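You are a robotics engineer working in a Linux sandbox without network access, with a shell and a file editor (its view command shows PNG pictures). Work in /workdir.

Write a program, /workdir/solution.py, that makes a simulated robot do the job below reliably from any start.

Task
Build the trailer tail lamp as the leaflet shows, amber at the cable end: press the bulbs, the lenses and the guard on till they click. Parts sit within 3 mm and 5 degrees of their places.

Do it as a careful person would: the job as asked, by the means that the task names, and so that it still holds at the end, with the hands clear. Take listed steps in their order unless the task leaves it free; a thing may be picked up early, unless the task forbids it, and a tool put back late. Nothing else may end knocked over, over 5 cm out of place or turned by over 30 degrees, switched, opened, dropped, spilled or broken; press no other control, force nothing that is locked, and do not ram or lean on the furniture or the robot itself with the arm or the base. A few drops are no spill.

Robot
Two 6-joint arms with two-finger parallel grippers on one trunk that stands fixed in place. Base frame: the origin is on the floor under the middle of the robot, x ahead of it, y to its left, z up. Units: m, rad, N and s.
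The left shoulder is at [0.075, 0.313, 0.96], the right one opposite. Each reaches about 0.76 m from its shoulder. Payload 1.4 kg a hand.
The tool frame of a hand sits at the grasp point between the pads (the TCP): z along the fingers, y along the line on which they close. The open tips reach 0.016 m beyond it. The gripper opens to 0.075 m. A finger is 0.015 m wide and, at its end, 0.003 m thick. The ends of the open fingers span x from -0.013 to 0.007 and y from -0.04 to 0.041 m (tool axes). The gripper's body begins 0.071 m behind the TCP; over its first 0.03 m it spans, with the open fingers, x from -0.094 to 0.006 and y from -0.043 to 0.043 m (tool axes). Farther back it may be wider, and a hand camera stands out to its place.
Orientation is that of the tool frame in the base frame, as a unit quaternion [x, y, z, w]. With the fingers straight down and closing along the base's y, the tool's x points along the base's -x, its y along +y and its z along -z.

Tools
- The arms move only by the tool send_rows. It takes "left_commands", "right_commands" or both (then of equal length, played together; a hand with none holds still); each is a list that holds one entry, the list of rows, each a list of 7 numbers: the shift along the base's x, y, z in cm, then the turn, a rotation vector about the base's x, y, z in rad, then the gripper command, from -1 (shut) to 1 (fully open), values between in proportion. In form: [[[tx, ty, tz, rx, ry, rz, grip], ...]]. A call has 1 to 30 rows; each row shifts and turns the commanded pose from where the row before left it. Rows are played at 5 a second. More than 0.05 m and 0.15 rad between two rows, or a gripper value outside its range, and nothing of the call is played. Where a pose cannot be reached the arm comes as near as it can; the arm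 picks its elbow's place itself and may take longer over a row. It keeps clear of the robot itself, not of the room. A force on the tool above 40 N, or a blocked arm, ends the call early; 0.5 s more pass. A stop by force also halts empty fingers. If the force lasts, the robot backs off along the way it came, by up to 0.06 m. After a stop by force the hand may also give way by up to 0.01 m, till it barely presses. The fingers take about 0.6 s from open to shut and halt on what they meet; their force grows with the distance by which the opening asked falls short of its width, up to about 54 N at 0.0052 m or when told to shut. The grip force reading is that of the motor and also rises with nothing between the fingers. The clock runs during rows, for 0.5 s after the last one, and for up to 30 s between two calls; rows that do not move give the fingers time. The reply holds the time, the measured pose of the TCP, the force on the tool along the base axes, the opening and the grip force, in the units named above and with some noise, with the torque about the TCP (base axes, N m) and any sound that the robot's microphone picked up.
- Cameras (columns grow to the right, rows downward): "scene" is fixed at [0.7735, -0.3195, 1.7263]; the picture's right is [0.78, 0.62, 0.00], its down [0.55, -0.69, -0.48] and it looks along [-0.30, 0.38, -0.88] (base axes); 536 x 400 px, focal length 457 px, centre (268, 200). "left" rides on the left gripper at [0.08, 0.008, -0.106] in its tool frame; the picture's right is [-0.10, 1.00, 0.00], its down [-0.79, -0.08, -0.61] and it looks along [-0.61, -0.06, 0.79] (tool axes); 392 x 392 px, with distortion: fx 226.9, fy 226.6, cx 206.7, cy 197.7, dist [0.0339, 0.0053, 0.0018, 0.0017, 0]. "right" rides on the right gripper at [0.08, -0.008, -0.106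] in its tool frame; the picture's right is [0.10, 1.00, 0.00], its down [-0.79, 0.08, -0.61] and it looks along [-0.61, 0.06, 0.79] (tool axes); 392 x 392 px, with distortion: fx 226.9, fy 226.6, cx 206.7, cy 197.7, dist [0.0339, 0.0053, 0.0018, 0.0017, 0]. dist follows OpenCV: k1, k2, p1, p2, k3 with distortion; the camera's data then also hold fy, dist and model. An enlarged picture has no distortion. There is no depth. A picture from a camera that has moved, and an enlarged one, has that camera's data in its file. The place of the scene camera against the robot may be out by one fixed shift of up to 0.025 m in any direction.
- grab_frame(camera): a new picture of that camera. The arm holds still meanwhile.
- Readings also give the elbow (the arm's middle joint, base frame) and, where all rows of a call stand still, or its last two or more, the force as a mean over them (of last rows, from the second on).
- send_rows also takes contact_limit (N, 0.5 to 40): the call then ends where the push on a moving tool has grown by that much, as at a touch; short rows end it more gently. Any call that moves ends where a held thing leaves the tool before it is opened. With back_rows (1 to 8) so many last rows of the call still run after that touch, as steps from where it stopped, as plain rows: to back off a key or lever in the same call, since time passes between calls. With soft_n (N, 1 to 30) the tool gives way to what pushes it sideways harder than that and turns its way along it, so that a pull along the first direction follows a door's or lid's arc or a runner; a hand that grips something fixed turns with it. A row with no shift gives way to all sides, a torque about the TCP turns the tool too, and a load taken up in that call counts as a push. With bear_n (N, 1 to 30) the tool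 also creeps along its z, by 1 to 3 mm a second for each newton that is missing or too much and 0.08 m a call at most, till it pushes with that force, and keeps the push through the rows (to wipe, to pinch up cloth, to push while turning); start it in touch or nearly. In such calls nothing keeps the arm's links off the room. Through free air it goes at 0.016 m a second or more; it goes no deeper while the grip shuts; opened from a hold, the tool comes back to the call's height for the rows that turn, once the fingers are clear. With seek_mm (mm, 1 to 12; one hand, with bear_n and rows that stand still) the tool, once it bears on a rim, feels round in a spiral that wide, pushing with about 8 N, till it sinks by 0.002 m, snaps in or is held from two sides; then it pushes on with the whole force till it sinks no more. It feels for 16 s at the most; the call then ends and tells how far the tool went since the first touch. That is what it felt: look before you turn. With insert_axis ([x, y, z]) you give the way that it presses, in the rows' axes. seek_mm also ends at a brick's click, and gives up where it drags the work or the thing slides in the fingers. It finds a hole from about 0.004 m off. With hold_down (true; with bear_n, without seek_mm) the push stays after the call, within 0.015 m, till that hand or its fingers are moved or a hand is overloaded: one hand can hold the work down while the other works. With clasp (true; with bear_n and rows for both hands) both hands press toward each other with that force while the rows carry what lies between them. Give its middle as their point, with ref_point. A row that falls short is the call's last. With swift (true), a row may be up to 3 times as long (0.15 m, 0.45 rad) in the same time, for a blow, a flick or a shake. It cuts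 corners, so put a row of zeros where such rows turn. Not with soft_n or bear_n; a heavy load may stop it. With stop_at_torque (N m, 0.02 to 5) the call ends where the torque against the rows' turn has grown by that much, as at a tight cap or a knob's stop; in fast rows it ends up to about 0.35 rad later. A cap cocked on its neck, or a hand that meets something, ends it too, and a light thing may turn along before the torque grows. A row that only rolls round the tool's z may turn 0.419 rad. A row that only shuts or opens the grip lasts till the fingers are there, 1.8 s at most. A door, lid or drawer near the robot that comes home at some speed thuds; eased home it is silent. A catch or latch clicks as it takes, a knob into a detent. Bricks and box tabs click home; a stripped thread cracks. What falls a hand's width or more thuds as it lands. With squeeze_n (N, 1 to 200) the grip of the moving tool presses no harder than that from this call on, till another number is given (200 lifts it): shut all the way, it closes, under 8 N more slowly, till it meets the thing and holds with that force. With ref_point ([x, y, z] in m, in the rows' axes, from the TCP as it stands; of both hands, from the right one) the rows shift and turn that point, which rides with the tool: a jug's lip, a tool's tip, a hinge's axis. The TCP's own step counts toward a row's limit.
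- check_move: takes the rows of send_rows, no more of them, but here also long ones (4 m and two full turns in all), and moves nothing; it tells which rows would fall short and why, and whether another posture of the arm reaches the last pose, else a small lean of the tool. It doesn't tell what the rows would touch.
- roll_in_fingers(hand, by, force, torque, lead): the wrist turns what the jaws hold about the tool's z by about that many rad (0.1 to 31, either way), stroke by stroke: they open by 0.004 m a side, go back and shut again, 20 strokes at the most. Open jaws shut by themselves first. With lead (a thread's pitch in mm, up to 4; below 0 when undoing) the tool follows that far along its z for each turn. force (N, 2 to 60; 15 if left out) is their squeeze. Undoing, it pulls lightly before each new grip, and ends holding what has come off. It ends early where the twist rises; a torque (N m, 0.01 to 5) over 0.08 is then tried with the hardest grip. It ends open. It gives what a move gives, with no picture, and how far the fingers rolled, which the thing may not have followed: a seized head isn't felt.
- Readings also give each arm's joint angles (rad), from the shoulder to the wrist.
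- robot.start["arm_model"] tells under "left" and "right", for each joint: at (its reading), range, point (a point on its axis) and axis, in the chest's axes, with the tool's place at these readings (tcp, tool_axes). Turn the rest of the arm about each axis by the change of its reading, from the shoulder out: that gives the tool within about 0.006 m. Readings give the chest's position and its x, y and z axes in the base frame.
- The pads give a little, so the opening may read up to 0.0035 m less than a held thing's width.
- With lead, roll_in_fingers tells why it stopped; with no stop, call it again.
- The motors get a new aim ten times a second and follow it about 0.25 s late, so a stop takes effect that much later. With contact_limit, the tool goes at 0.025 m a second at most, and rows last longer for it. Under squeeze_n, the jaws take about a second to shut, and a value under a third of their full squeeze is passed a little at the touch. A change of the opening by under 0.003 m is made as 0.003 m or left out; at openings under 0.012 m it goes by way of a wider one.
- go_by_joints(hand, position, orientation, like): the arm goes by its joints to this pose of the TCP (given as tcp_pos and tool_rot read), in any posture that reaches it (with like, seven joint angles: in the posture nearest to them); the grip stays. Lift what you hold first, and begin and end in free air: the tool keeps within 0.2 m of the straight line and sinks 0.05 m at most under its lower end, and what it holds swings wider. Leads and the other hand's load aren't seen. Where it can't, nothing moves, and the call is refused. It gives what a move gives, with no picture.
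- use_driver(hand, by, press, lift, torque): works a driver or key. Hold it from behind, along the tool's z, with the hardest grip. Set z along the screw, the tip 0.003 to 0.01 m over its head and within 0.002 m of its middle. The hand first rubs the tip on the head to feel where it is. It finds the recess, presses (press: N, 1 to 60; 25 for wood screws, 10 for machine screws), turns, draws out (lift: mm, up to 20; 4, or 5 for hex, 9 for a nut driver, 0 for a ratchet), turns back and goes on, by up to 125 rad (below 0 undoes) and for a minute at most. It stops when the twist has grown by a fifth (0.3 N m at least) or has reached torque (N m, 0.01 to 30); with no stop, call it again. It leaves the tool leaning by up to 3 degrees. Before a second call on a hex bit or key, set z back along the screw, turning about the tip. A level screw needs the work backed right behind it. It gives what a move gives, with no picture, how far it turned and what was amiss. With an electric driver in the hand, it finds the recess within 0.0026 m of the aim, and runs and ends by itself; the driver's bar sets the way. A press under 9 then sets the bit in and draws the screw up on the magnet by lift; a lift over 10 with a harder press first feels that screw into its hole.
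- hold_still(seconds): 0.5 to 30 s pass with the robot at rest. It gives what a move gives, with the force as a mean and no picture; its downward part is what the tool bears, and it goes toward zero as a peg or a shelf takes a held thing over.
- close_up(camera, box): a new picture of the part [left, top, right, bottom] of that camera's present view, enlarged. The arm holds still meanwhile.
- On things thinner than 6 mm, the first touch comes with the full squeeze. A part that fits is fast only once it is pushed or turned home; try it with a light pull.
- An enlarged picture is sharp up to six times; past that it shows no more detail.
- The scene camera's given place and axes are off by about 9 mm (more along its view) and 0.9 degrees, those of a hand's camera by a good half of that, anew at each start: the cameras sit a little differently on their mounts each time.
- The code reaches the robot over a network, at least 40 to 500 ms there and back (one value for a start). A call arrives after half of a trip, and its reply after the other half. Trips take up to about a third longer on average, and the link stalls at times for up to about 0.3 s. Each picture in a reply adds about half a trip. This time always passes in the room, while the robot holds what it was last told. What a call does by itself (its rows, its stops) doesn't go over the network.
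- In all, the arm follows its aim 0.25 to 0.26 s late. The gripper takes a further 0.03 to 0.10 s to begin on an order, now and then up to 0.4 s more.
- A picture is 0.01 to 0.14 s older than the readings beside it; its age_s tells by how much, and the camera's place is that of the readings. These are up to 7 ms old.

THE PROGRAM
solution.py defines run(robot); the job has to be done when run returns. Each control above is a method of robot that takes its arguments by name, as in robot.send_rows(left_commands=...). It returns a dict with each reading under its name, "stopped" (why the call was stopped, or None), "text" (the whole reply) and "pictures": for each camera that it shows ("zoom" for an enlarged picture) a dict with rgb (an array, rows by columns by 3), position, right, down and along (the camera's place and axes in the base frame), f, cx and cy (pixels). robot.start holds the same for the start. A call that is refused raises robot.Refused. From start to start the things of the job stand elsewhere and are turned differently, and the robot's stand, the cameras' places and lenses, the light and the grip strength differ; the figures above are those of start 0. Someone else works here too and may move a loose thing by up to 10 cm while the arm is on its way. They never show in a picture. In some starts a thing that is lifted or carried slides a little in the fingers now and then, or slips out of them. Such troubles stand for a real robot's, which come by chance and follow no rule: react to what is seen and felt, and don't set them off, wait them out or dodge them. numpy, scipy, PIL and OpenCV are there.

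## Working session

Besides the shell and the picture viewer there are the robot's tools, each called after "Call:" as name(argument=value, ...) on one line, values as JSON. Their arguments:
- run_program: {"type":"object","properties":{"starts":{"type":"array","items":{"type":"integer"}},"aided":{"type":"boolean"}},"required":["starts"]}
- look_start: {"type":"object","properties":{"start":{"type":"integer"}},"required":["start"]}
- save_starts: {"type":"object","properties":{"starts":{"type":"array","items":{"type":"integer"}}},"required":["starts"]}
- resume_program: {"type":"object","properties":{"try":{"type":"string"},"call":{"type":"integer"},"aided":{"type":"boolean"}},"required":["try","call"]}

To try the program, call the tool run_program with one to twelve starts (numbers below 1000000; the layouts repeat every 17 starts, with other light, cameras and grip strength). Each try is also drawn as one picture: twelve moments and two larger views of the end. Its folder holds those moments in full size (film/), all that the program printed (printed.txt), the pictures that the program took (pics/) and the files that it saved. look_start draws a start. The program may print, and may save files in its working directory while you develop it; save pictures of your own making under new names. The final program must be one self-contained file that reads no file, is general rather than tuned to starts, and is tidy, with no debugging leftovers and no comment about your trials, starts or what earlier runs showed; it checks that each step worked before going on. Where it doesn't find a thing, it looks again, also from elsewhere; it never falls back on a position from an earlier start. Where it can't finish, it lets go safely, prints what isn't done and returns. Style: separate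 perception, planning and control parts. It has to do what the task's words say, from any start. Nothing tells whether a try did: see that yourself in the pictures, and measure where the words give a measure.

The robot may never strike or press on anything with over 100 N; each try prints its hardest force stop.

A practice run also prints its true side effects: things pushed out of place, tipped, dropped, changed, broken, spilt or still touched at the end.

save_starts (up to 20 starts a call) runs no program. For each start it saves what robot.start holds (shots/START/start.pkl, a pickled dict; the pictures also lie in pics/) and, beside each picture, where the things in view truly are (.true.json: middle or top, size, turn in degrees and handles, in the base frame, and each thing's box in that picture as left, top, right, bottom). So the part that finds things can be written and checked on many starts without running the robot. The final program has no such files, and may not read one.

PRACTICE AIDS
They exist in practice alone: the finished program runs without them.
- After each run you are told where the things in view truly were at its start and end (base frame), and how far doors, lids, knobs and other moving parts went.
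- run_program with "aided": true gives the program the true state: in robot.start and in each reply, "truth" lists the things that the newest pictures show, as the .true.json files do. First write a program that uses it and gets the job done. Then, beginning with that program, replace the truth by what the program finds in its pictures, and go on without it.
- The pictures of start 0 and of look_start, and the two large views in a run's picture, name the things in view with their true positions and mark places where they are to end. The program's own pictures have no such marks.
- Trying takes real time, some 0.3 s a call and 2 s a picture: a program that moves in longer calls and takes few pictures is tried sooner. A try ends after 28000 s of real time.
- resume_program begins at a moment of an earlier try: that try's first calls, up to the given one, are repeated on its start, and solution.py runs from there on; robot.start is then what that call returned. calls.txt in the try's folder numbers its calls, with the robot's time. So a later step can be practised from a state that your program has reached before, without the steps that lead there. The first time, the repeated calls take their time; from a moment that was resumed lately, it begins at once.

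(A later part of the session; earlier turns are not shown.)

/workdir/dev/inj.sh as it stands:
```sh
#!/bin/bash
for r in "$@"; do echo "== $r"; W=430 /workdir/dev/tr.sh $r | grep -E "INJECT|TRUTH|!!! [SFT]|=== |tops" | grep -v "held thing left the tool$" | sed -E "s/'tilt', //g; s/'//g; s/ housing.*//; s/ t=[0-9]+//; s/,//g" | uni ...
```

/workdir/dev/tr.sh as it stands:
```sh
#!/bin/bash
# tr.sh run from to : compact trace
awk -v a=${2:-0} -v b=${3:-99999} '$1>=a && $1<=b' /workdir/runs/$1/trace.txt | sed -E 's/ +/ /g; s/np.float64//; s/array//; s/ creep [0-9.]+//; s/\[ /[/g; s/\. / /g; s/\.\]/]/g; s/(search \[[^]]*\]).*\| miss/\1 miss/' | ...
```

```bash
cd /workdir; cat src/p5c_fitter.py src/p6_job.py
```

```text
# ======================================================================================================
# Control, 3: handling the parts
# ======================================================================================================

class Fitter:
    """Brings one part after the other to its seat. Each step ends early if what it sees calls for a new plan."""
    MOST_STEPS, MOST_REPEATS = 50, 10
    NUDGES = (0, 0, 0.0012, -0.0012, 0.0022, -0.0022)   # of the aim, towards the camera's side, after each refusal
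    APPROACH = 0.028        # the height above a grip at which the hand is lined up

    def __init__(self, scout):
        self.scout, self.bench, self.planner = scout, scout.bench, scout.planner
        self.move = None        # the last one begun
        self.placed = None      # the part that is on its seat but not yet known to be home
        self.taken_back = None  # the last one that would not go home
        self.suspects = []      # parts that may have been moved into the hand's way
        self.clicks = 0         # how many had been heard before the present part went in
        self.refusals = 0       # how often the present part would not go in
        self.replans = 0        # how often a plan was given up since the fingers last shut or opened

    @property
    def carrier(self):
        return next((arm for arm in self.scout.arms.values() if arm.load), None)

    def fit(self, shape, colour, x):
        """Fits a part at x along the housing; tells whether it is home."""
        method, setbacks, doubts = METHODS[shape], Counter(), 0
        self.refusals, self.clicks = 0, self.heard()
        seat, release = pose(at=(x, 0, shape.seat)), pose(at=(x, 0, method.release))
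        for _ in range(self.MOST_STEPS):
            try:
                arm = self.carrier
                if self.suspects:
                    shapes, self.suspects = [part.shape for part in self.suspects], []
                    self.scout.hunt(shapes, most_looks=4)
                elif arm and (arm.load.part.shape, arm.load.part.colour) != (shape, colour):
                    self.set_aside(arm)
                elif arm:
                    self.deliver(arm, seat, release)
                elif self.placed is None:
                    self.fetch(shape, colour, seat, release)
                    doubts = 0
                elif doubts >= 2:
                    self.take_back(shifted(self.placed.pose, 0.003 * UP))
                else:
                    home = self.press(seat) if method.presses else self.inspect(seat)
                    if home:
                        self.placed = None
                        return True
                    doubts += home is not None
            except Setback as setback:
                self.recover(setback)
                setbacks[str(setback)] += 1
                if max(setbacks.values()) >= self.MOST_REPEATS:
                    break
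        return False

    def recover(self, setback):
        print("Setback:", setback)
        arm = self.carrier
        if arm and arm.width < arm.load.hold.width - 0.004 and (arm.load.part.shape is not BULB or arm.width < 0.019):
            arm.load.part.pose = arm.tcp @ inverse(arm.load.tcp)
            self.bench.lose(arm.load.part)
            arm.load = None
            arm.open(FULL_OPENING / 2)
        elif self.move:
            self.planner.failures.append((self.move.side, self.move.tcp))
            if isinstance(setback, Blocked):
                self.suspects = self.bench.parts_near(self.move.tcp[:3, 3], 0.17)
                self.bench.doubt(self.suspects)
                if arm:
                    arm.load.refusals += 2
        self.move = None

    def strayed(self, planned, found, distance, angle):
        """Whether a pose is too far from its plan. The more plans were given up, the more is put up with."""
        too_far = np.greater(gap(planned, found), np.multiply((distance, angle), max(1, self.replans / 2))).any()
        self.replans += too_far
        return too_far

    def hover(self, move):
        """Takes the move's arm to its place above the work; None if it had to be calibrated instead."""
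        arm = self.scout.arms[move.side]
        if not arm.model.ready:
            return self.scout.calibrate(arm)
        self.move = move
        self.scout.travel(arm, arm.model.joints(lifted(arm.model, move.tcp, RISE)))
        if self.scout.guard_has_moved(arm):
            self.move = None
            raise Setback("the guard has been moved")
        return arm

    def fetch(self, shape, colour, seat, release):
        """Takes a part of this kind; or, if none can be had as it stands, does something about that."""
        bench, planner = self.bench, self.planner
        missing = [each for each, _ in bench.missing() if each in METHODS]
        if shape in missing:
            self.scout.hunt([shape, BLOCK] if shape is BULB else [shape])
        if bench.searches < 8:
            self.scout.hunt(missing + [BLOCK] * (BULB in missing), most_looks=7)
        goal, stock = bench.housing.pose @ release, bench.stock(shape, colour)
        on_seat = bench.parts_near(goal[:3, 3], 0.03)
        parts = [part for part in on_seat if part in stock] or stock
        for part in parts if shape.in_well else ():     # it may have fallen into place
            if part is not self.taken_back and part.sits_on(bench.housing.pose @ seat):
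                bench.loose.remove(part)
                return self.count_in(part, seat)
        choice = planner.remove([part for part in on_seat if part not in stock]) or planner.fetch(parts, goal)
        dragging = shape is LENS and (choice is None or choice[1].cost > Planner.RELAY + 2) and planner.drag(parts)
        if dragging:
            return self.drag(*dragging)
        choice = choice or planner.clear_away(parts) or planner.remove(parts)
        if choice is None:
            for part in parts:
                bench.lose(part, refuted=True)
            raise Setback(f"no {shape.name} for this place can be taken")
        part, move = choice
        arm = self.hover(move)
        if arm:
            arm.open(move.hold.opening)
            tcp = self.line_up(arm, part, move, 0.001)
            if tcp is not None:
                self.grasp(arm, part, move.hold, tcp)

    def line_up(self, arm, part, move, tolerance):
        """Brings the hand above a part, by eye. Gives its working pose; None if the plan no longer fits."""
        planned, aim = part.pose, None
        for _ in range(4):
            if self.scout.is_hidden(arm, part):
                break
            seen = self.scout.look_at(arm, part)
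            if seen is None or seen.colour != part.colour:
                self.bench.lose(part, refuted=seen is None)
                raise Setback(f"the {part.shape.name} is not where it was")
            part.pose, part.quality = at_rest(part.shape, seen.pose), max(part.quality, seen.quality)
            if self.strayed(planned, part.pose, 0.006, 0.12):
                return None
            tcp = seen.pose @ inverse(planned) @ move.tcp
            if aim is not None and gap(tcp, aim)[0] < 1.5 * tolerance:
                return tcp
            aim = tcp
            arm.settle(aim, self.APPROACH, FINGERTIPS, tolerance)
        if aim is None:
            raise Setback(f"the {part.shape.name} is hidden from this side")
        return aim

    def drag(self, lens, move, shift):
        """Draws a lens nearer, a little at a time, for as long as it is seen to follow the fingers."""
        arm = self.hover(move)
        if arm is None:
            return
        arm.shut(40)
        tcp = self.line_up(arm, lens, move, 0.0025)
        if tcp is None:
            return
        arm.glide(tcp, self.APPROACH, -0.003, step=0.003)
        for _ in range(3):
            arm.drag(tcp, shift / 3)
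            tcp, before = shifted(tcp, shift / 3), lens.pose
            lens.pose = shifted(before, shift / 6)
            seen = self.scout.look_at(arm, lens, 0.02)
            lens.pose = at_rest(LENS, seen.pose) if seen else lens.pose
            follows = seen is not None and gap(lens.pose, before)[0] > 0.007
            if not follows:
                break
        arm.glide(tcp, 0, RISE)
        self.replans = 0
        if not follows:
            raise Setback("the lens does not follow the fingers")

    def grasp(self, arm, part, held, tcp):
        method, self.replans = METHODS[part.shape], 0
        sideways, above = arm.lower(tcp, self.APPROACH, 0, FINGERTIPS)
        if sideways < (0.005 if part.shape is LENS else 0.003) and above < 0.003:
            arm.send([shifted(arm.command, 0.004 * UP)])
            arm.shut(6 if part.shape is BULB and held not in method.holds else method.squeeze)
            if (0.02 if part.shape is BULB else held.width - 0.004) < arm.width < held.width + 0.003:
                self.bench.loose.remove(part)
                part.quality = max(part.quality, SURE)
                arm.load = Load(part, held, held.tcp @ inverse(tcp) @ arm.tcp, held in method.holds)
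            else:
                arm.open(held.opening)
        arm.glide(tcp, 0.004, RISE)
        if arm.load is None:
            raise (Blocked if above > 0.008 else Setback)(f"the fingers missed the {part.shape.name}")
        self.scout.look_in_hand(arm)

    def deliver(self, arm, seat, release):
        load, goal = arm.load, self.bench.housing.pose @ release
        if arm.width < 0.003:
            raise Setback(f"the {load.part.shape.name} is no longer in the hand")
        put = self.planner.put(arm.side, load.part, load.hold, goal)
        if not load.firm or put.cost > Planner.RELAY + 2:
            relay = self.planner.lay_down(arm.side, load.part, load.hold, goal)
            if relay:
                return self.lay_down(relay)
        if put.cost < np.inf and load.refusals < 4:
            return self.insert(put, seat)
        self.set_aside(arm)

    def set_aside(self, arm):
        move = self.planner.set_aside(arm.side, arm.load.part, arm.load.hold)
        if move is None:
            raise Setback(f"there is no place to put the {arm.load.part.shape.name}")
        self.lay_down(move)

    def let_go(self, arm, tcp, may_lift=False):
        """Opens the hand and takes it up from a working pose. Fingers that are too low could open against a rim."""
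        arm.relax()
        height = 0.0
        while may_lift and height < 0.02 and arm.miss(tcp, FINGERTIPS)[1] < -0.001:
            arm.glide(tcp, height, height + 0.003)
            height += 0.003
        arm.open(arm.load.hold.opening if arm.miss(tcp, FINGERTIPS)[1] > -0.0025 else arm.width + 0.005)
        arm.load, self.replans = None, 0
        arm.glide(tcp, max(height, 0.004), RISE)

    def lay_down(self, move):
        arm = self.hover(move)
        self.scout.look_in_hand(arm)
        part, tcp = arm.load.part, move.part @ arm.load.tcp
        if self.strayed(move.tcp, tcp, 0.006, 0.2):
            return
        arm.settle(tcp, 0.015, FINGERTIPS, 0.002)
        if arm.lower(tcp, 0.015, -0.001, FINGERTIPS)[1] > 0.01:
            arm.glide(tcp, 0.004, RISE)
            raise Blocked(f"the place for the {part.shape.name} is taken")
        part.pose = at_rest(part.shape, move.part)
        self.bench.loose.append(part)
        self.let_go(arm, tcp)

    def insert(self, move, seat):
        place = inverse(self.bench.housing.pose) @ move.part
        arm = self.hover(move)
        housing = self.scout.look_at_housing(arm)
        if housing is None:
            return
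        load, shape, aim = arm.load, arm.load.part.shape, None
        method, nudge = METHODS[shape], self.NUDGES[self.refusals % len(self.NUDGES)]
        goal = shifted(housing @ place, nudge * unit(move.tcp[:3, 0] * (1, 1, 0)))
        entry = method.entry - method.release
        for _ in range(3):
            self.scout.look_in_hand(arm)
            tcp, feet = goal @ load.tcp, apply(inverse(load.tcp), shape.feet)
            if self.strayed(move.tcp, tcp, 0.01, 0.2):
                return
            if aim is not None and np.abs(apply(aim, feet) - apply(tcp, feet))[:, :2].max() < 0.0012:
                break
            aim = tcp
            arm.settle(tcp, entry, feet, 0.0012 if shape is GUARD else 0.0007)
        self.clicks = self.heard()
        entered = np.less(arm.lower(aim, entry, 0, apply(inverse(aim) @ goal, shape.feet), 0.003), (0.005, 0.0025)).all()
        if entered:
            self.scout.look_in_hand(arm)
            entered = arm.miss(goal @ load.tcp, apply(inverse(load.tcp), shape.feet))[0] < 0.005
        if not entered and self.heard() == self.clicks:
            self.refusals, load.refusals, load.measured = self.refusals + 1, load.refusals + 1, False
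            arm.glide(aim, 0, RISE)
            raise Setback(f"the {shape.name} did not go into its seat")
        self.count_in(load.part, seat)
        self.let_go(arm, aim, may_lift=self.heard() == self.clicks)

    def count_in(self, part, seat):
        self.placed, part.pose = part, self.bench.housing.pose @ seat
        self.bench.fitted.append((part, seat))

    def heard(self):
        return sum(arm.clicks for arm in self.scout.arms.values())

    def inspect(self, seat):
        """Whether the placed part is seen to sit on its seat; None if the housing had to be found anew."""
        arm = self.scout.arms[self.move.side] if self.move else next(a for a in self.scout.arms.values() if a.model.ready)
        housing = self.scout.look_at_housing(arm)
        if housing is None:
            return None
        seen = self.scout.look_at(arm, self.placed, 0.008)
        return seen is not None and gap(seen.pose, housing @ seat)[0] < 0.005

    def press(self, seat):
        """Presses on the placed part with shut fingers. Whether it clicked; None if nothing was pressed."""
        if self.heard() > self.clicks:
            return True
        move = self.planner.press(self.placed)
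        if move is None:
            raise Setback(f"no hand can press the {self.placed.shape.name}")
        place = inverse(self.bench.housing.pose) @ move.tcp
        arm = self.hover(move)
        housing = arm and self.scout.look_at_housing(arm)
        if housing is None:
            return None
        if self.placed.shape is BULB:
            seen = self.scout.look_in_well(arm, self.placed, housing @ seat)
            if seen[2, 2] < 0.97:
                self.take_back(seen)
                raise Setback("the bulb leans in its socket")
        tcp = housing @ place
        arm.shut(40)
        arm.settle(tcp, 0.014, FINGERTIPS, 0.0008)
        arm.glide(tcp, 0.014, -0.003, step=0.003)
        arm.push(tcp, apply(inverse(move.hold.tcp), UP * self.placed.shape.solids[-1].high[2]))
        arm.glide(tcp, 0, RISE, step=0.008)
        return self.heard() > self.clicks

    def take_back(self, m):
        """Counts a part that will not go home as loose again, in this pose, to be taken and put anew."""
        self.bench.fitted.pop()
        self.bench.loose.append(self.placed)
        self.placed.pose, self.taken_back = m, self.placed
        self.placed = self.move = None

    def finish(self):
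        """Lays down what is still held and takes both hands clear."""
        for _ in range(4):
            if self.carrier:
                self.set_aside(self.carrier)
        for arm in self.scout.arms.values():
            self.scout.park(arm)


# ======================================================================================================
# The job
# ======================================================================================================

# The leaflet's steps, each with its parts' colours and places from the cable end on.
STEPS = [(REFLECTOR, [("", x) for x in Housing.WELLS]),
         (BULB, list(zip(("amber", "clear", "clear", "clear"), Housing.WELLS))),
         (LENS, list(zip(("amber", "red", "red", "clear"), Housing.WELLS))),
         (GUARD, [("", 0.0)])]


def persist(step, tries=3):
    """Takes a step till it meets no setback; tells whether it came to that."""
    for _ in range(tries):
        try:
            step()
            return True
        except Setback as setback:
            print("Setback:", setback)
    return False


def run(robot):
    scout = Scout(robot)
    fitter = Fitter(scout)
    to_do = [(shape, colour, x) for shape, parts in STEPS for colour, x in parts]
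    if persist(scout.survey):
        for arm in sorted(scout.arms.values(), key=lambda arm: flat_distance(ARM_FOOT[arm.side], scout.bench.housing.middle)):
            persist(lambda: scout.calibrate(arm), tries=2)
        persist(lambda: scout.hunt([shape for shape, _ in STOCK]))
        while to_do and fitter.fit(*to_do[0]):
            to_do.pop(0)
    persist(fitter.finish)
    if to_do:
        print("Not done:", ", ".join(f"{colour} {shape.name}".strip() for shape, colour, _ in to_do))
    else:
        print("The lamp is built.")
```

```bash
cd /workdir; cat src/p4b_planner.py
```

```text
# ======================================================================================================
# Planning, 2: how each part is held, and how it gets to its seat
# ======================================================================================================

@dataclass(frozen=True, eq=False)
class Hold:
    tcp: np.ndarray     # in the part's frame
    width: float        # of the part between the pads
    opening: float      # of the jaws, as they come and go
    cost: float = 0.0


def hold(span, height, tilt, along, depth, cost=0.0, lean=np.eye(3)):
    """The hold in which the part's axis, at this height, lies at (along, 0, depth) in the tool frame."""
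    tcp = pose(lean @ hand_rot(0, np.radians(tilt)), UP * height) @ pose(at=(-along, 0, -depth))
    return Hold(tcp, *span, cost + min(0.6, 0.2 * ((tilt - 15) / 30) ** 2))


def tip_middle(tilt):
    """Where across the pads to take a thing, so that a leaning hand's lower corner does not reach far below it."""
    return np.interp(tilt, (-30, 0, 30), (-0.007, -0.002, 0.002))


def presses(top, lean=np.eye(3)):
    return [hold((0, 0), top, tilt, 0.005 if tilt < 10 else 0.0065, 0.016, 0.015 * tilt, lean) for tilt in (8, 18, 30, 42)]


def around_cap(globe_hold, slack):
    """A hold on a bulb's globe, widened and centred so that the fingers also pass by its cap."""
    cap = np.concatenate([ring(np.interp(z, *np.transpose(Bulb.CAP)[::-1]), z, 16)[:, :3]
                          for z in np.linspace(Bulb.FOOT, Bulb.NECK, 12)])
    x, y, z = apply(inverse(globe_hold.tcp), cap).T
    beside = (z < FINGER[0, 0]) & (x < FINGER_FRONT) & (x > np.interp(-z, -FINGER[:, 0], FINGER[:, 1]))
    low, high = y[beside].min(initial=-Bulb.RADIUS), y[beside].max(initial=Bulb.RADIUS)
    return Hold(globe_hold.tcp @ pose(at=(0, (low + high) / 2, 0)), high - low, high - low + slack,
                globe_hold.cost + min(1.5, 150 * (high - low - 2 * Bulb.RADIUS)))


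def bulb_holds():
    """Holds on the globe. The steep ones take a lying bulb at one lean of the hand and stand it up at the other.

    The shallow ones are for a bulb that sits low in a well.
    """
    holds = [hold((0.024, 0.034), 0, tilt, -0.004 if tilt > 0 else 0, 0.011, 0.03 * abs(skew) + 0.4 * (tilt < -20),
                  rot_x(np.radians(skew)))
             for tilt in (-35, -31, -27, -12, 0, 15, 30, 45, 50, 55, 62) for skew in (-22, -11, 0, 11, 22)]
    shallow = [hold((0.024, 0.034), 0, 0, -0.003, 0.013, 3, rot_y(np.radians(lean)) @ rot_z(azimuth))
               for lean, count in ((0, 1), (20, 6), (35, 10)) for azimuth in circle(count)]
    return [each for each in holds + shallow if around_cap(each, 0).width < 0.028]


def lying_bulb_holds():
    """Holds for a bulb that lies in a tight place: askew or from end to end, at the pads' edge, with little slack.

    Also for one that stands on its crown: the more the hand leans, the farther it can then tip the bulb over.
    """
    for tilt, along in itertools.product((-30, -20, -10, 5, 25, 45), (-0.008, -0.003, 0.003)):
        sine, cosine = np.sin(np.radians(tilt)), np.cos(np.radians(tilt))
        depth = FINGER[0, 0] - (0.0085 - max((FINGER_FRONT - along) * sine, (FINGER[0, 1] - along) * sine)) / cosine
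        if depth >= 0.0135:
            continue
        yield hold((0.024, 0.034), 0, tilt, along, depth, 2 - abs(tilt - 10) / 20 + 0.5 * (along != -0.003), rot_y(np.pi))
        for azimuth, (slack, price) in itertools.product(circle(32), ((0.01, 0), (0.006, 0.8))):
            cost = price + 0.5 * (along != -0.003) + 1.7 * abs(np.sin(azimuth))
            yield around_cap(hold((0, 0), 0, tilt, along, depth, cost, rot_y(Bulb.LEAN) @ rot_z(azimuth)), slack)


ACROSS = rot_z(np.pi / 2)
TILTS = (-35, -28, -20, -10, 0, 12, 22, 32, 42, 50, 56)
SIDEWAYS = (-150, -135, -120, -90, -65, 65, 90, 120, 135, 150, 180)
# The guard is taken by its middle crossbar, with the fingers midway between its rails; less deep if it lies on a lens.
GUARD_HOLDS = ((-10, -0.0066, 0.0105, 0), (0, -0.006, 0.0095, 0), (10, -0.004, 0.011, 0), (20, -0.0024, 0.012, 0.1),
               (30, -0.001, 0.012, 0.5), (35, 0, 0.0118, 0.6), (40, 0.001, 0.0115, 0.7), (45, 0.0021, 0.0108, 0.8),
               (50, 0.0033, 0.01, 0.9), (54, 0.0039, 0.009, 1), (58, 0.0045, 0.0078, 1.1), (0, -0.004, 0.016, 3))
# A lens that is too far for any hold is drawn nearer by its top; the hand reaches farthest when it lies on its side.
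# The finger hooks over the top's far edge. Where it falls short of that, it lies flat on the top, and partly slides.
DRAGS = [Hold(pose(hand_rot(0, np.radians(tilt)) @ rot_z(roll * np.pi / 2), (beyond, 0, Lens.HEIGHT))
              @ pose(at=(0.003, 0.003 * roll, -FINGER[0, 0])), 0, 0, 0.04 * (tilt - 55) + 400 * (0.026 - beyond))
         for tilt, beyond in (*itertools.product((55, 62, 68, 72, 76), (0.026, 0.022)), (84, 0.012), (84, 0)) for roll in (-1, 1)]


@dataclass(frozen=True, eq=False)
class Method:
    """How a kind of part is fitted. Heights are those of its origin in the housing's frame."""
    release: float      # where it is let go
    entry: float        # where it is lined up, just clear of its seat's rim
    squeeze: float
    holds: list
    spare_holds: list   # only good for laying it down elsewhere
    presses: list       # the shut fingers on its top
    turns: np.ndarray   # about its own axis, that make no difference


METHODS = {
    REFLECTOR: Method(0.029, 0.039, 20, [hold((0.046, 0.059), 0.0185, tilt, tip_middle(tilt), 0.01) for tilt in TILTS],
                      [hold((0.046, 0.059), 0.011, tilt, -0.002, 0.01) for tilt in SIDEWAYS]
                      + [hold((0.046, 0.059), *rim, -0.003, 0.0145, 3) for rim in ((0.02, 0), (0.002, 180))], [], circle(72)),
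    BULB: Method(0.054, 0.065, 15, bulb_holds(), list(lying_bulb_holds()), presses(Bulb.RADIUS), circle(72)),
    LENS: Method(0.025, 0.045, 25,
                 [hold((0.056, 0.07), 0.026, tilt, tip_middle(tilt) / 2, 0.007) for tilt in TILTS]
                 + [hold((0.054, 0.07), 0.036, 59, -0.004, 0.008, 1)],
                 [hold((0.056, 0.07), 0.02, tilt, -0.002, 0.007) for tilt in SIDEWAYS], presses(Lens.HEIGHT), circle(72)),
    GUARD: Method(0.021, 0.038, 40, [hold((0.006, 0.024), 0.057, *place, lean=ACROSS) for place in GUARD_HOLDS],
                  [], presses(Guard.HEIGHT, ACROSS), circle(2))}


@dataclass
class Move:
    """A way for one arm to meet a part: the part's pose, turned about its own axis to suit, and the hold."""
    cost: float
    side: str
    part: np.ndarray
    hold: Hold

    @property
    def tcp(self):
        return self.part @ self.hold.tcp


def cheapest(moves):
    return min((move for move in moves if move.cost < np.inf), key=lambda move: move.cost, default=None)


class Planner:
    RELAY = 2.5     # the cost of setting a part down and taking it anew

    def __init__(self, bench, models):
        self.bench, self.models = bench, models
        self.failures = []      # hand poses that did not work

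    def relief(self, but=()):
        return Relief(self.bench.bulk(but) + ([] if self.bench.stock(LEAFLET) else self.leaflet_room()))

    def behind_housing(self):
        """The housing's frame, turned so that y runs away from the robot."""
        housing = self.bench.housing.pose
        return housing @ pose(rot_z(0 if housing[:2, 1] @ housing[:2, 3] > 0 else np.pi))

    def leaflet_room(self):
        """The places behind the housing in which the leaflet may stand, for as long as it has not been seen."""
        places = self.behind_housing() @ pose(at=[(x, y, 0) for x in (-0.2, 0, 0.2) for y in (0.15, 0.25)])
        seen = np.reshape([thing.middle for thing in self.bench.loose], (-1, 3))
        return [LEAFLET.solids[0].placed(m) for m in places if (LEAFLET.solids[0].distance(apply(inverse(m), seen)) > 0.04).all()]

    def penalty(self, side, tcp):
        """What it costs to use an arm that is not calibrated, or hand poses like those that have failed."""
        cost = 0.0 if self.models[side].ready else 3.0
        for failed_side, failed in self.failures:
            distance, angle = gap(tcp, failed)
            cost = cost + (failed_side == side) * (distance < 0.04) * np.maximum(0, 1.2 - 2 * angle)
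        return cost

    def options(self, side, relief, method, holds, poses):
        """For each pose of a part (all lying alike) and each hold: the least cost, and the part's pose turned to suit."""
        turns = pose(rot_z(method.turns))
        grips = turns @ np.array([each.tcp for each in holds])[:, None]
        widths = np.array([each.opening for each in holds])
        first = poses[0] @ grips
        lowest = apply(first, finger_points(widths[:, None], (0.016,)))[..., 2].min(-1)
        h, t = np.nonzero((lowest > BENCH_Z + 0.002) & (first[..., 2, 2] < -0.3) & (np.abs(first[..., 2, 1]) < 0.45))
        table = np.full((len(poses), *grips.shape[:2]), np.inf)
        for row, m in zip(table, poses):
            tcp = m @ grips[h, t]
            row[h, t] = working_cost(relief, self.models[side], tcp, widths[h]) + 2 * np.abs(tcp[:, 2, 1]) + self.penalty(side, tcp)
        return table.min(2), poses[:, None] @ turns[table.argmin(2)]

    def transfers(self, relief, method, poses, seat):
        """For each arm, pose of the part and hold: the cost of taking it and putting it straight on its seat."""
        costs = {}
        for side in SIDES:
            put = self.options(side, relief, method, method.holds, seat[None])[0][0]
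            useful = np.nonzero(put < np.inf)[0]
            costs[side] = np.full((len(poses), len(put)), np.inf)
            if len(useful):
                holds = [method.holds[k] for k in useful]
                costs[side][:, useful] = (self.options(side, relief, method, holds, poses)[0]
                                          + put[useful] + [each.cost for each in holds])
        return costs

    def free_spots(self, relief, count=14):
        """Free places among the things, spread evenly, from the one nearest to the housing on."""
        centre = self.bench.housing.pose[:3, 3]
        points = centre + np.array([*itertools.product(*[np.arange(-0.45, 0.45, 0.02)] * 2, [0.0])])
        points = points[(self.bench.beyond_ground(points) < -0.01) & (relief.headroom(points[:, None], 0.06) > -0.001)]
        away = np.linalg.norm(points - centre, axis=1)
        spots = []
        while len(points) and len(spots) < count:
            spots.append(points[away.argmin()])
            apart = np.linalg.norm(points - spots[-1], axis=1) > 0.08
            points, away = points[apart], away[apart]
        return spots

    def relays(self, relief, part, seat):
        """Ways to lay a part down, as stacks of poses that lie alike, each with the cost of going on to its seat."""
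        method, spots = METHODS[part.shape], self.free_spots(relief)
        if part.shape is BULB:
            ways = [BULB.rests[1::2]]
        else:
            ways = [part.shape.rests] + ([part.shape.falls[1][::3]] if part.pose[2, 2] < -0.5 else [])
        for rests in ways if spots and part.shape is not GUARD else []:
            poses = (pose(at=spots)[:, None] @ np.array(rests)).reshape(-1, 4, 4)
            onward = np.min([costs.min(1) for costs in self.transfers(relief, method, poses, seat).values()], axis=0)
            onward += self.RELAY + 2 * gap(poses, seat)[0]
            if (onward < np.inf).any():
                yield poses[onward < np.inf], onward[onward < np.inf]

    def fetch(self, parts, seat):
        """The part that is easiest to bring to a seat, and the move that takes it; None if there is none."""
        if not parts:
            return None
        method, choices = METHODS[parts[0].shape], []
        reliefs = [self.relief(but=[part]) for part in parts]
        for part, relief in zip(parts, reliefs):
            for side, costs in self.transfers(relief, method, part.pose[None], seat).items():
                choices.append((costs.min(), part, relief, side, method.holds[costs.argmin()]))
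        if min(choice[0] for choice in choices) > self.RELAY + 2:
            relays = list(self.relays(self.relief(), parts[0], seat))
            for (part, relief), side in itertools.product(zip(parts, reliefs), SIDES):
                holds = method.holds + method.spare_holds
                take = self.options(side, relief, method, holds, part.pose[None])[0][0] + [each.cost for each in holds]
                easiest = [k for k in np.argsort(take)[:8] if take[k] < np.inf]
                holds = [holds[k] for k in easiest]
                for poses, onward in relays if holds else []:
                    costs = (self.options(side, relief, method, holds, poses)[0] + onward[:, None]).min(0) + take[easiest]
                    choices.append((costs.min(), part, relief, side, holds[costs.argmin()]))
        cost, part, relief, side, chosen = min(choices, key=lambda choice: choice[0])
        if cost == np.inf:
            return None
        turned_part = self.options(side, relief, method, [chosen], part.pose[None])[1][0, 0]
        return part, Move(cost, side, turned_part, chosen)

    def drag(self, lenses):
        """A far lens, the move that sets shut fingers on it, and the shift that draws it nearer; None if there is none."""
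        choices = []
        for lens, side, swerve in itertools.product(lenses, SIDES, (0, -0.5, 0.5)):
            way = (ARM_FOOT[side] - lens.middle) * (1, 1, 0)
            if np.linalg.norm(way) < 0.68 or lens.pose[2, 2] < 0.9:
                continue
            relief, shift = self.relief(but=[lens]), rot_z(swerve) @ unit(way) * 0.06
            if relief.headroom(lens.pose[:3, 3] + np.outer((0.5, 1), shift), Lens.RADIUS + 0.006) > -0.001:
                for m, each in itertools.product(pose(rot_z(heading(-way) + np.linspace(-0.6, 0.6, 7)), lens.pose[:3, 3]), DRAGS):
                    tcp = shifted(m @ each.tcp, np.outer((0, 0.5, 1), shift))
                    cost = working_cost(relief, self.models[side], tcp, np.zeros(3)).max() + self.penalty(side, tcp[0])
                    choices.append((lens, Move(cost + each.cost + abs(swerve), side, m, each), shift))
        return min((choice for choice in choices if choice[1].cost < np.inf), key=lambda choice: choice[1].cost, default=None)

    def meet(self, part, holds, but=()):
        """The easiest move that meets a part in one of these holds; None if there is none."""
        relief, moves = self.relief(but=[part, *but]), []
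        for side in SIDES:
            costs, poses = self.options(side, relief, METHODS[part.shape], holds, part.pose[None])
            moves += [Move(cost + each.cost, side, m, each) for cost, m, each in zip(costs[0], poses[0], holds)]
        return cheapest(moves)

    def take(self, part, but=()):
        return self.meet(part, METHODS[part.shape].holds + METHODS[part.shape].spare_holds, but)

    def remove(self, parts):
        """The first of these parts that can be taken in any hold, and the move that takes it; None if there is none."""
        return next(((part, move) for part in parts for move in [self.take(part)] if move), None)

    def clear_away(self, parts):
        """A neighbour that keeps the hands from one of the parts, and the move that takes it; None if there is none."""
        return self.remove(other for part in parts if self.take(part) is None
                           for other in self.bench.parts_near(part.middle, 0.1) if other not in parts and self.take(part, but=[other]))

    def put(self, side, part, held, seat):
        """The move that puts a held part on its seat. If need be, the fingers may come to touch what is round it."""
        costs, poses = self.options(side, self.relief(), METHODS[part.shape], [held], shifted(seat, np.outer((0, 0.0035), UP)))
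        costs = costs[:, 0] + (0, 1.5)
        return Move(costs.min(), side, pose(poses[costs.argmin(), 0, :3, :3], seat[:3, 3]), held)

    def lay_down(self, side, part, held, seat):
        """The move that lays a held part where it is best taken anew; None if there is none."""
        method, relief, moves = METHODS[part.shape], self.relief(), []
        for poses, onward in self.relays(relief, part, seat):
            costs, turned_poses = self.options(side, relief, method, [held], poses)
            costs = costs[:, 0] + onward
            moves.append(Move(costs.min(), side, turned_poses[costs.argmin(), 0], held))
        return cheapest(moves)

    def set_aside(self, side, part, held):
        """The move that lets a held part go just over the bench, as nearly at rest as the hold allows; None if there is none."""
        relief, points = self.relief(), part.shape.points
        poses = pose(hand_rot(circle(36)[:, None], np.radians(TILTS)).reshape(-1, 3, 3) @ held.tcp[:3, :3].T)
        lowest = apply(poses, points)[..., 2].min(1)
        drop = np.maximum(0, lowest + 0.003 - finger_ends(poses @ held.tcp, held.opening)[..., 2].min(1))
        lean = np.abs(np.arccos(np.clip(poses[:, 2, 2], -1, 1)) - np.arccos(part.shape.rests[-1][2, 2]))
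        moves = []
        for spot in [*self.free_spots(relief), part.pose[:3, 3]]:
            placed = shifted(poses, (*spot[:2], BENCH_Z) + np.outer(drop - lowest, UP))
            costs = working_cost(relief, self.models[side], placed @ held.tcp, np.full(len(poses), held.opening))
            for margin, price in ((0.004, np.inf), (0.012, 4), (0.03, 2), (0.05, 1)):
                costs[relief.headroom(apply(placed, points), margin) < -0.001] += price
            costs += 10 * lean + 300 * drop + self.penalty(side, placed @ held.tcp)
            costs += 200 * np.maximum(0, self.bench.beyond_ground(apply(placed, points)).max(1) - 0.03)
            moves.append(Move(costs.min(), side, placed[costs.argmin()], held))
        return cheapest(moves)

    def press(self, part):
        """The move that sets shut fingers on a part's top; None if there is none."""
        return self.meet(part, METHODS[part.shape].presses)

    def chances(self, shapes):
        """How likely it is that a missing thing of one of these shapes is at each point of the search grid."""
        bench, chances = self.bench, 0
        for shape in shapes:
            hints, spread = [thing.middle for thing in bench.lost if thing.shape is shape], 0.07
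            if not hints and shape in (LEAFLET, GUARD, BLOCK, BULB):
                hints = [apply(self.behind_housing(), (0, {LEAFLET: 0.25, GUARD: 0.11}.get(shape, -0.11), 0))]
                spread = 0.1
            elif not hints:
                hints, spread = [thing.middle for thing in [bench.housing, *bench.stock(shape)]], 0.13
            prior = np.exp(-np.linalg.norm(SEARCH_GRID[:, None] - hints, axis=2).min(1) / spread)
            chances = chances + prior / prior.sum()
        free = Relief(bench.solids(but=bench.stock(GUARD))).headroom(SEARCH_GRID[:, None], 0.01) > -0.03
        return chances * free * 0.1 ** bench.looks

    def viewpoint(self, points, weights, sides=SIDES, used=()):
        """The arm and the posture that see most of some weighted points, unlike the camera places already used.

        Also the middle of what is looked at. None if there is no such posture.
        """
        near = np.linalg.norm(points[:, None] - points, axis=2) < 0.11
        near = near[(near @ weights).argmax()]
        middle, relief, choices = np.average(points[near], 0, weights[near]), self.relief(), []
        for side in sides:
            model = self.models[side]
            for q in viewpoints(relief, model, middle, np.array([0.26, 0.32, 0.38, 0.45])):
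                camera = model.camera(q)
                worth = weights @ clearness(camera, points, [solid.placed(model.foot) for solid in TRUNK[:1]])
                worth *= 0.5 ** sum(np.linalg.norm(camera[:3, 3] - eye) < 0.1 for eye in used)
                choices.append((worth * (1 if model.ready else 0.2), side, q))
        return (*max(choices, key=lambda choice: choice[0])[1:], middle) if choices else None

    def sighting_postures(self, side, start, count):
        """Postures, as unlike as can be, from which the housing is seen; in the order of a short tour from start."""
        relief, model = self.relief(), self.models[side]
        points = apply(self.bench.housing.pose, [(x, 0, 0.03) for x in (-0.07, 0, 0.07)])
        pool = np.concatenate([viewpoints(relief, model, point, np.array([0.2, 0.24, 0.28])) for point in points])
        chosen = [start]
        for _ in range(min(count, len(pool))):
            apart = np.linalg.norm((pool[:, None] - chosen) * (1.5, 1.2, 1, 1, 1, 0.7), axis=2).min(1)
            chosen.append(pool[apart.argmax()])
        tour = [chosen.pop(0)]
        while chosen:
            tour.append(chosen.pop(np.linalg.norm(np.array(chosen) - tour[-1], axis=1).argmin()))
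        return tour[1:]
```

```bash
cd /workdir; dev/inj.sh 057_start115 057_start117 057_start118 057_start109; cat dev/x_slip.py
```

```text
== 057_start115
 67 === FIT reflector -0.102
 84 INJECT reflector [528 -34.6 852.3]
 84 TRUTH [(reflector [0.505 0.016 0.76] 26)]
 109 tops 3 [] cpu 59
 155 tops 3 [] cpu 58
 205 === FIT reflector -0.034
 225 INJECT reflector [514.6 -155.1 813.6]
 225 TRUTH [(reflector [0.492 -0.145 0.784] 5) (reflector [0.504 0.016 0.76] 26) (reflector [0.504 -0.083 0.769] 0)]
 253 tops 3 [(0.83 ([-40. -10. 46]) 5)] cpu 52
 299 tops 3 [(0.83 ([-40. -10. 46]) 5)] cpu 50
 336 === FIT reflector 0.034
 361 INJECT reflector [516.1 -225.6 819.2]
 361 TRUTH [(reflector [0.5 -0.22 0.769] 0) (reflector [0.502 -0.151 0.769] 0) (reflector [0.504 0.016 0.76] 26) (reflector [0.504 -0.083 0.769] 0)]
 386 tops 3 [(0.93 ([35. -0. 30]) 0)] cpu 55
 422 tops 3 [(0.93 ([35. -0. 30]) 0)] cpu 54
 445 === FIT reflector 0.102
 445 !!! SETBACK no reflector for this place can be taken
 469 tops 3 [] cpu 51
 508 tops 3 [] cpu 58
 531 !!! SETBACK the reflector is not where it was
 554 tops 3 [] cpu 53
 614 !!! SETBACK the reflector is not where it was
 641 tops 3 [] cpu 54
 686 tops 3 [] cpu 59
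 701 !!! SETBACK the reflector is not where it was
 709 !!! FAILED reflector 
== 057_start117
 68 === FIT reflector -0.102
 87 INJECT reflector [485.9 39.7 857.8]
 87 TRUTH [(reflector [0.479 0.041 0.785] 8)]
 110 tops 3 [(0.83 ([-95. -17. 46]) 8)] cpu 57
 148 === FIT reflector -0.034
 178 === FIT reflector 0.034
 194 INJECT reflector [371.7 116.2 858.3]
 194 TRUTH [(reflector [0.365 0.104 0.769] 0) (reflector [0.474 0.023 0.769] 0) (reflector [0.42 0.064 0.769] 0)]
 217 tops 3 [(0.89 ([35. 0. 30]) 0)] cpu 50
 219 === FIT reflector 0.102
 235 INJECT reflector [309.1 192.8 855.7]
 235 TRUTH [(reflector [0.365 0.104 0.769] 0) (reflector [0.333 0.275 0.751] 180) (reflector [0.474 0.023 0.769] 0) (reflector [0.42 0.064 0.769] 0)]
 263 tops 3 [] cpu 50
 480 !!! FAILED reflector 
== 057_start118
 94 === FIT reflector -0.102
 113 INJECT reflector [299.8 132.2 859.3]
 113 TRUTH [(reflector [0.331 0.13 0.769] 0)]
 140 tops 3 [(0.87 ([-102. 0. 31]) 0)] cpu 58
 142 === FIT reflector -0.034
 171 === FIT reflector 0.034
 198 === FIT reflector 0.102
 214 INJECT reflector [441.2 -20.1 850.5]
 214 TRUTH [(reflector [0.468 -0.021 0.769] 0) (reflector [0.331 0.13 0.769] 0) (reflector [0.422 0.029 0.769] 0) (reflector [0.376 0.08 0.769] 0)]
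 243 tops 3 [(0.91 ([102. 1. 31]) 1)] cpu 49
 245 === FIT bulb amber -0.102
 264 INJECT bulb [231.4 321.2 800.9]
 264 TRUTH [(amber bulb [0.273 0.311 0.751] 78) (clear bulb [0.246 0.016 0.75] 79) (clear bulb [0.497 -0.143 0.75] 79) (clear bulb [0.273 -0.038 0.75] 79)]
 313 === FIT bulb clear -0.034
 329 INJECT bulb [276.1 201.2 888.1]
 329 TRUTH [(amber bulb [0.331 0.13 0.778] 0) (clear bulb [0.246 0.016 0.75] 79) (clear bulb [0.497 -0.143 0.75] 79) (clear bulb [0.461 0.123 0.751] 78)]
 356 tops 3 [] cpu 28
 423 !!! SETBACK the bulb did not go into its seat
 454 === FIT bulb clear 0.034
 470 INJECT bulb [238.6 321.3 829.6]
 470 TRUTH [(amber bulb [0.331 0.13 0.778] 0) (clear bulb [0.275 0.351 0.751] 78) (clear bulb [0.376 0.08 0.778] 0) (clear bulb [0.461 0.123 0.751] 78)]
 517 === FIT bulb clear 0.102
 547 INJECT guard [476.9 224.4 801.9]
 547 TRUTH [(stone guard [0.508 0.219 0.771] 0)]
 605 !!! SETBACK the bulb did not go into its seat
 653 === FIT lens amber -0.102
 670 INJECT lens [492.2 -36.3 842.9]
 670 TRUTH []
 723 === FIT lens red -0.034
 741 INJECT lens [376.6 57.7 855 ]
 741 TRUTH [(amber lens [0.331 0.13 0.785] 0)]
 793 === FIT lens red 0.034
 814 INJECT lens [578.5 -72.6 848.2]
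 814 TRUTH [(amber lens [0.331 0.13 0.785] 0) (red lens [0.584 -0.16 0.769] 111) (red lens [0.376 0.08 0.785] 0)]
 835 tops 3 [] cpu 26
 922 !!! SETBACK no lens for this place can be taken
 951 tops 3 [] cpu 29
1001 !!! SETBACK the lens did not go into its seat
1054 !!! FAILED lens red
== 057_start109
 75 === FIT reflector -0.102
 103 === FIT reflector -0.034
 130 === FIT reflector 0.034
 140 !!! SETBACK the fingers missed the reflector
 160 INJECT reflector [419.9 -295.6 812.5]
 160 TRUTH [(reflector [0.379 -0.178 0.769] 0) (reflector [0.38 -0.314 0.769] 0) (reflector [0.38 -0.246 0.769] 0)]
 182 tops 3 [(0.85 ([33. 0. 31]) 0)] cpu 59
 193 === FIT reflector 0.102
 221 === FIT bulb amber -0.102
 238 INJECT bulb [355.7 -214.3 894.7]
 238 TRUTH [(amber bulb [0.304 -0.255 0.751] 78) (clear bulb [0.3 -0.207 0.751] 78) (clear bulb [0.299 -0.413 0.75] 79) (clear bulb [0.265 -0.252 0.765] 0)]
 313 === FIT bulb clear -0.034
 354 === FIT bulb clear 0.034
 395 === FIT bulb clear 0.102
 418 INJECT bulb [528 -74.6 772.9]
 418 TRUTH [(amber bulb [0.38 -0.178 0.778] 0) (clear bulb [0.502 -0.191 0.751] 78) (clear bulb [0.38 -0.314 0.778] 0) (clear bulb [0.38 -0.246 0.778] 0)]
 519 === FIT lens amber -0.102
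 561 === FIT lens red -0.034
 577 INJECT lens [424.8 -224.1 844.1]
 577 TRUTH [(amber lens [0.38 -0.178 0.785] 0) (red lens [0.38 -0.246 0.786] 0)]
 601 tops 3 [(0.68 ([-34. 0. 45]) 0)] cpu 36
 617 === FIT lens red 0.034
 633 INJECT lens [623.3 -536.9 866.9]
 633 TRUTH [(amber lens [0.38 -0.178 0.785] 0) (red lens [0.487 -0.512 0.763] 180) (red lens [0.38 -0.246 0.785] 0)]
 661 !!! SETBACK something is in the way of the right hand
 692 !!! SETBACK the place for the lens is taken
 832 !!! FAILED lens red
# fault injection: let go of parts at random while they are carried
_RNG = None; _INJ = dict(left=None, done=False, t0=0)
_P_SLIP = dict(reflector=0.5, bulb=0.75, lens=0.75, guard=1.0)
def _truth(name):
    return [(t['name'], t['centre'], 'tilt', t.get('tilt')) for t in (_S['robot'].truth or []) if name in t['name'] and (t.get('tilt') or t['centre'][2] > 0.764)]
def _armed(r, s, arm, part, *a):
    global _RNG
    _RNG = _RNG or np.random.default_rng(int(abs(_S['robot'].start['left_tcp_pos'][0]) * 1e4) + int(_S['robot'].start['pictures']['scene']['rgb'].sum() % 1000) + _S['robot'].n)
    if not _INJ['done']:
        _INJ['done'] = True
        if _RNG.random() < _P_SLIP[part.shape.name]: _INJ['left'] = int(_RNG.integers(5, 42))
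_wrap(Fitter, 'grasp', after=_armed)
_wrap(Arm, 'lower', lambda *a: _INJ.update(left=None))
def _send_rows(s, **kw):
    f = _Spy.__getattr__(s, 'send_rows'); key = next(k for k in kw if k.endswith('_commands')); rows = kw[key][0]; arm = _S['scout'].arms[key[:-9]]
    if s.n - _INJ['t0'] > 260 and _INJ['t0']: raise _Skip()
    if _INJ['left'] is None or not arm.load: return f(**kw)
    if _INJ['left'] >= len(rows):
        _INJ['left'] -= len(rows); return f(**kw)
    k, _INJ['left'] = _INJ['left'], None
    g = min(1.0, 2 * (arm.width + 0.012) / FULL_OPENING - 1) if arm.load.part.shape is not GUARD else -0.6
    r = f(**{key: [rows[:k] + [row[:6] + [g] for row in rows[k:k + 1]]]}); arm.read(r)
    r = f(**{key: [[[0, 0, 0, 0, 0, 0, g]] * 4 + [[0, 0, 1, 0, 0, 0, g]] * 2 + [[0, 0, 0, 0, 0, 0, -1.0]] * 6]}); arm.read(r)
    s.grab_frame(camera='scene'); t = _truth(arm.load.part.shape.name); s.grab_frame(camera=arm.side); t += [x for x in _truth(arm.load.part.shape.name) if x not in t]
    _say('INJECT', arm.load.part.shape.name, _mm((arm.tcp @ inverse(arm.load.tcp))[:3, 3]), 'housing', _mm(_S['scout'].bench.housing.pose[:2, 3]), 'w', arm.width); _say('TRUTH', t)
    return dict(r, stopped='the held thing left the tool')
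_Spy.send_rows = _send_rows
class _Skip(Exception): pass
_fit = Fitter.fit
def _fit2(s, shape, colour, x):
    _INJ.update(done=False, left=None, t0=_S['robot'].n)
    try: ok = _fit(s, shape, colour, x)
    except _Skip: ok = False
    _INJ['t0'] = 0
    if not ok:
        _say('!!! FAILED', shape.name, colour); print('FAILED', shape.name, colour)
        return False
        s.count_in(Thing(shape, np.eye(4), colour), pose(at=(x, 0, shape.seat))); s.placed = None; s.bench.lost = []
    return True
Fitter.fit = _fit2
```

```bash
cd /workdir; W=200 dev/tr.sh 057_start117 235 400 | cut -c1-200 | head -90
```

```text
 235 INJECT reflector [309.1 192.8 855.7] housing [399.8 97.3] w 0.0
 235 TRUTH [('reflector', [0.365, 0.104, 0.769], 'tilt', 0), ('reflector', [0.333, 0.275, 0.751], 'tilt', 180), ('reflector', [0.474, 0.023, 0.769], 'tilt', 0), ('reflector', [0.42, 0.064, 0.769], 'ti
 235 !!! SETBACK the left arm was stopped: the held thing left the tool
 235 !!! LOST reflector [309.1 192.8 855.7]
 241 search [339 160 760] miss [] cpu 3
 263 tops 3 [] cpu 50
 269 search [537 42 760] miss [] cpu 3
 277 search [498 -121 760] miss [] cpu 5
 285 search [257 128 760] miss [] cpu 4
 285 FETCH None
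 285 CLEAR None
 287 scene guard 0.92 [0.2 -1.2 2.7]
 289 fit reflector sup 0.81 q 0.78 [-0.9 0.3 -0.1] [4 2 -0]
 289 fit reflector sup 0.81 q 0.78 [-5.6 -10.8 -0.1] [4 2 -0]
 289 fit reflector sup 0.81 q 0.78 [-3.2 -5.2 -0.1] [4 2 -0]
 289 fit reflector sup 0.81 q 0.78 [1.5 5.8 -0.1] [4 2 -0]
 289 fit reflector sup 0.81 q 0.78 [3.8 11.3 -0.1] [4 2 -0]
 291 miss 0.5/1.9 |
 291 fit reflector sup 0.79 q 0.76 [-0.1 0.3 0.2] [6 0 -0]
 291 fit reflector sup 0.79 q 0.76 [-5.4 -10.5 0.1] [7 0 -0]
 291 fit reflector sup 0.79 q 0.76 [-2.8 -5.1 0.1] [7 0 -0]
 291 fit reflector sup 0.80 q 0.77 [2.5 5.6 0.2] [6 0 -0]
 291 fit reflector sup 0.80 q 0.77 [5.1 11 0.2] [6 0 -0]
 295 miss v 0.5/2.8 0.4/-0.2 0.4/-0.2
 295 shut 45.2
 297 fit reflector sup 0.72 q 0.77 [-0.8 0.9 -0.5] [7 -5 -0]
 297 fit reflector sup 0.72 q 0.77 [-0.8 0.9 -0.6] [7 -6 -0]
 297 in hand [1.4 0.3 -0.7 -4.6 13 -1.4]
 297 PUT left cost inf tilt 0 az -36 at [318 158 769] w 46
 297 LAY None
 297 ASIDE left cost 22.6 tilt 56 az -60 at [350 367 771] w 46
 300 scene guard 0.93 [0.1 -0.9 2.4]
 301 fit reflector sup 0.72 q 0.73 [-0.2 0.2 0 ] [-1 2 -3]
 301 fit reflector sup 0.61 q 0.68 [-0.2 0.6 0.7] [39 31 -10]
 301 in hand [1.4 0.3 -0.7 -4.6 13 -1.4]
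 309 miss 0.4/0.2 | v 1.0/2.6 1.1/2.4 1.2/2.3(-0,-1,7N) 2.4/2.0(-2,-0,7N) 2.7/1.4
 309 FETCH None
 309 CLEAR None
 311 scene guard 0.92 [0.2 -1.1 2.6]
 313 fit reflector sup 0.09 q 0.08 [12.5 -12.7 1.1] [-1 -1 0]
 313 fit reflector sup 0.81 q 0.79 [19.7 -20.1 1.9] [-6 -6 0]
 313 fit reflector sup 0.16 q 0.20 [18.2 -15.7 -0.1] [4 0 0]
 313 fit reflector sup 0.12 q 0.10 [16.9 -16.5 1.7] [-1 -1 0]
 313 fit reflector sup 0.05 q 0.08 [15.7 -11.1 0.6] [0 0 0]
 313 FETCH None
 313 CLEAR None
 315 scene guard 0.88 [0.2 -1 2.4]
 317 fit reflector sup 0.80 q 0.79 [0.5 -0.4 -0.1] [3 0 -0]
 317 fit reflector sup 0.80 q 0.80 [-6.8 9.1 -0.1] [3 -0 -0]
 317 fit reflector sup 0.80 q 0.79 [-3.2 4.3 -0.1] [3 0 -0]
 317 fit reflector sup 0.80 q 0.79 [4.1 -5.2 -0.1] [3 0 0]
 317 fit reflector sup 0.80 q 0.79 [7.8 -9.9 -0 ] [3 0 0]
 319 miss 0.5/1.9 |
 319 fit reflector sup 0.74 q 0.76 [0.3 -0 0.2] [3 -1 -0]
 319 fit reflector sup 0.74 q 0.76 [-7.4 9.2 0.2] [2 -1 -0]
 319 fit reflector sup 0.74 q 0.76 [-3.5 4.6 0.2] [3 -1 -0]
 319 fit reflector sup 0.72 q 0.75 [4.2 -4.6 0.2] [3 -1 -0]
 319 fit reflector sup 0.72 q 0.75 [8 -9.2 0.2] [3 -1 -0]
 323 miss v 1.0/1.8 0.8/0.2 0.8/0.2
 323 shut 45.2
 325 fit reflector sup 0.73 q 0.75 [-1.5 -0.7 0.1] [3 -8 -0]
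 325 fit reflector sup 0.72 q 0.74 [-1.5 -0.7 0.1] [4 -9 -0]
 325 in hand [-0.1 0.3 -0.1 7.1 2.4 -4 ]
 325 PUT left cost inf tilt 0 az -36 at [318 158 769] w 46
 325 LAY None
 325 ASIDE left cost 22.6 tilt 56 az -60 at [350 367 771] w 46
 327 scene guard 0.93 [0.2 -1 2.5]
 328 fit reflector sup 0.61 q 0.70 [-0.7 -0 0.4] [33 7 18]
 328 fit reflector sup 0.66 q 0.72 [-0.8 0.1 0.5] [42 11 20]
 328 in hand [-0.1 0.3 -0.1 7.1 2.4 -4 ]
 338 miss 2.9/-0.2 2.8/0.7 0.8/0.6 | v 0.7/2.3 0.8/2.2(-2,-0,6N) 0.9/2.1(-2,0,8N) 2.8/1.8(-2,-1,8N) 3.0/1.2
 338 FETCH None
 338 CLEAR None
 340 scene guard 0.91 [0.2 -0.9 2.4]
 342 fit reflector sup 0.20 q 0.22 [9.7 -17 0.9] [-0 -1 0]
 342 fit reflector sup 0.75 q 0.78 [7.3 -17.6 0.3] [2 -0 -0]
 342 fit reflector sup 0.74 q 0.78 [10.1 -22.9 0.4] [2 -0 -0]
 342 fit reflector sup 0.14 q 0.18 [12.5 -20.7 0.8] [-1 -1 0]
 342 fit reflector sup 0.11 q 0.07 [16.1 -16 2 ] [-0 -0 0]
 342 FETCH None
 342 CLEAR None
 345 scene guard 0.91 [0.2 -0.8 2.2]
 347 fit reflector sup 0.85 q 0.81 [-0.4 0.7 -0.3] [7 2 -1]
 349 miss 0.3/1.1 |
 349 fit reflector sup 0.84 q 0.80 [-0 -0.1 0.1] [10 0 -0]
 349 fit reflector sup 0.84 q 0.80 [-3.3 -11.7 0.1] [10 0 -0]
 349 fit reflector sup 0.84 q 0.80 [-1.7 -5.9 0.1] [10 -0 -0]
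 349 fit reflector sup 0.84 q 0.80 [1.6 5.6 0.1] [10 0 -0]
 349 fit reflector sup 0.84 q 0.79 [3.2 11.4 0.1] [10 0 -0]
 353 miss v 1.4/2.7 0.7/-0.6 0.7/-0.6
```

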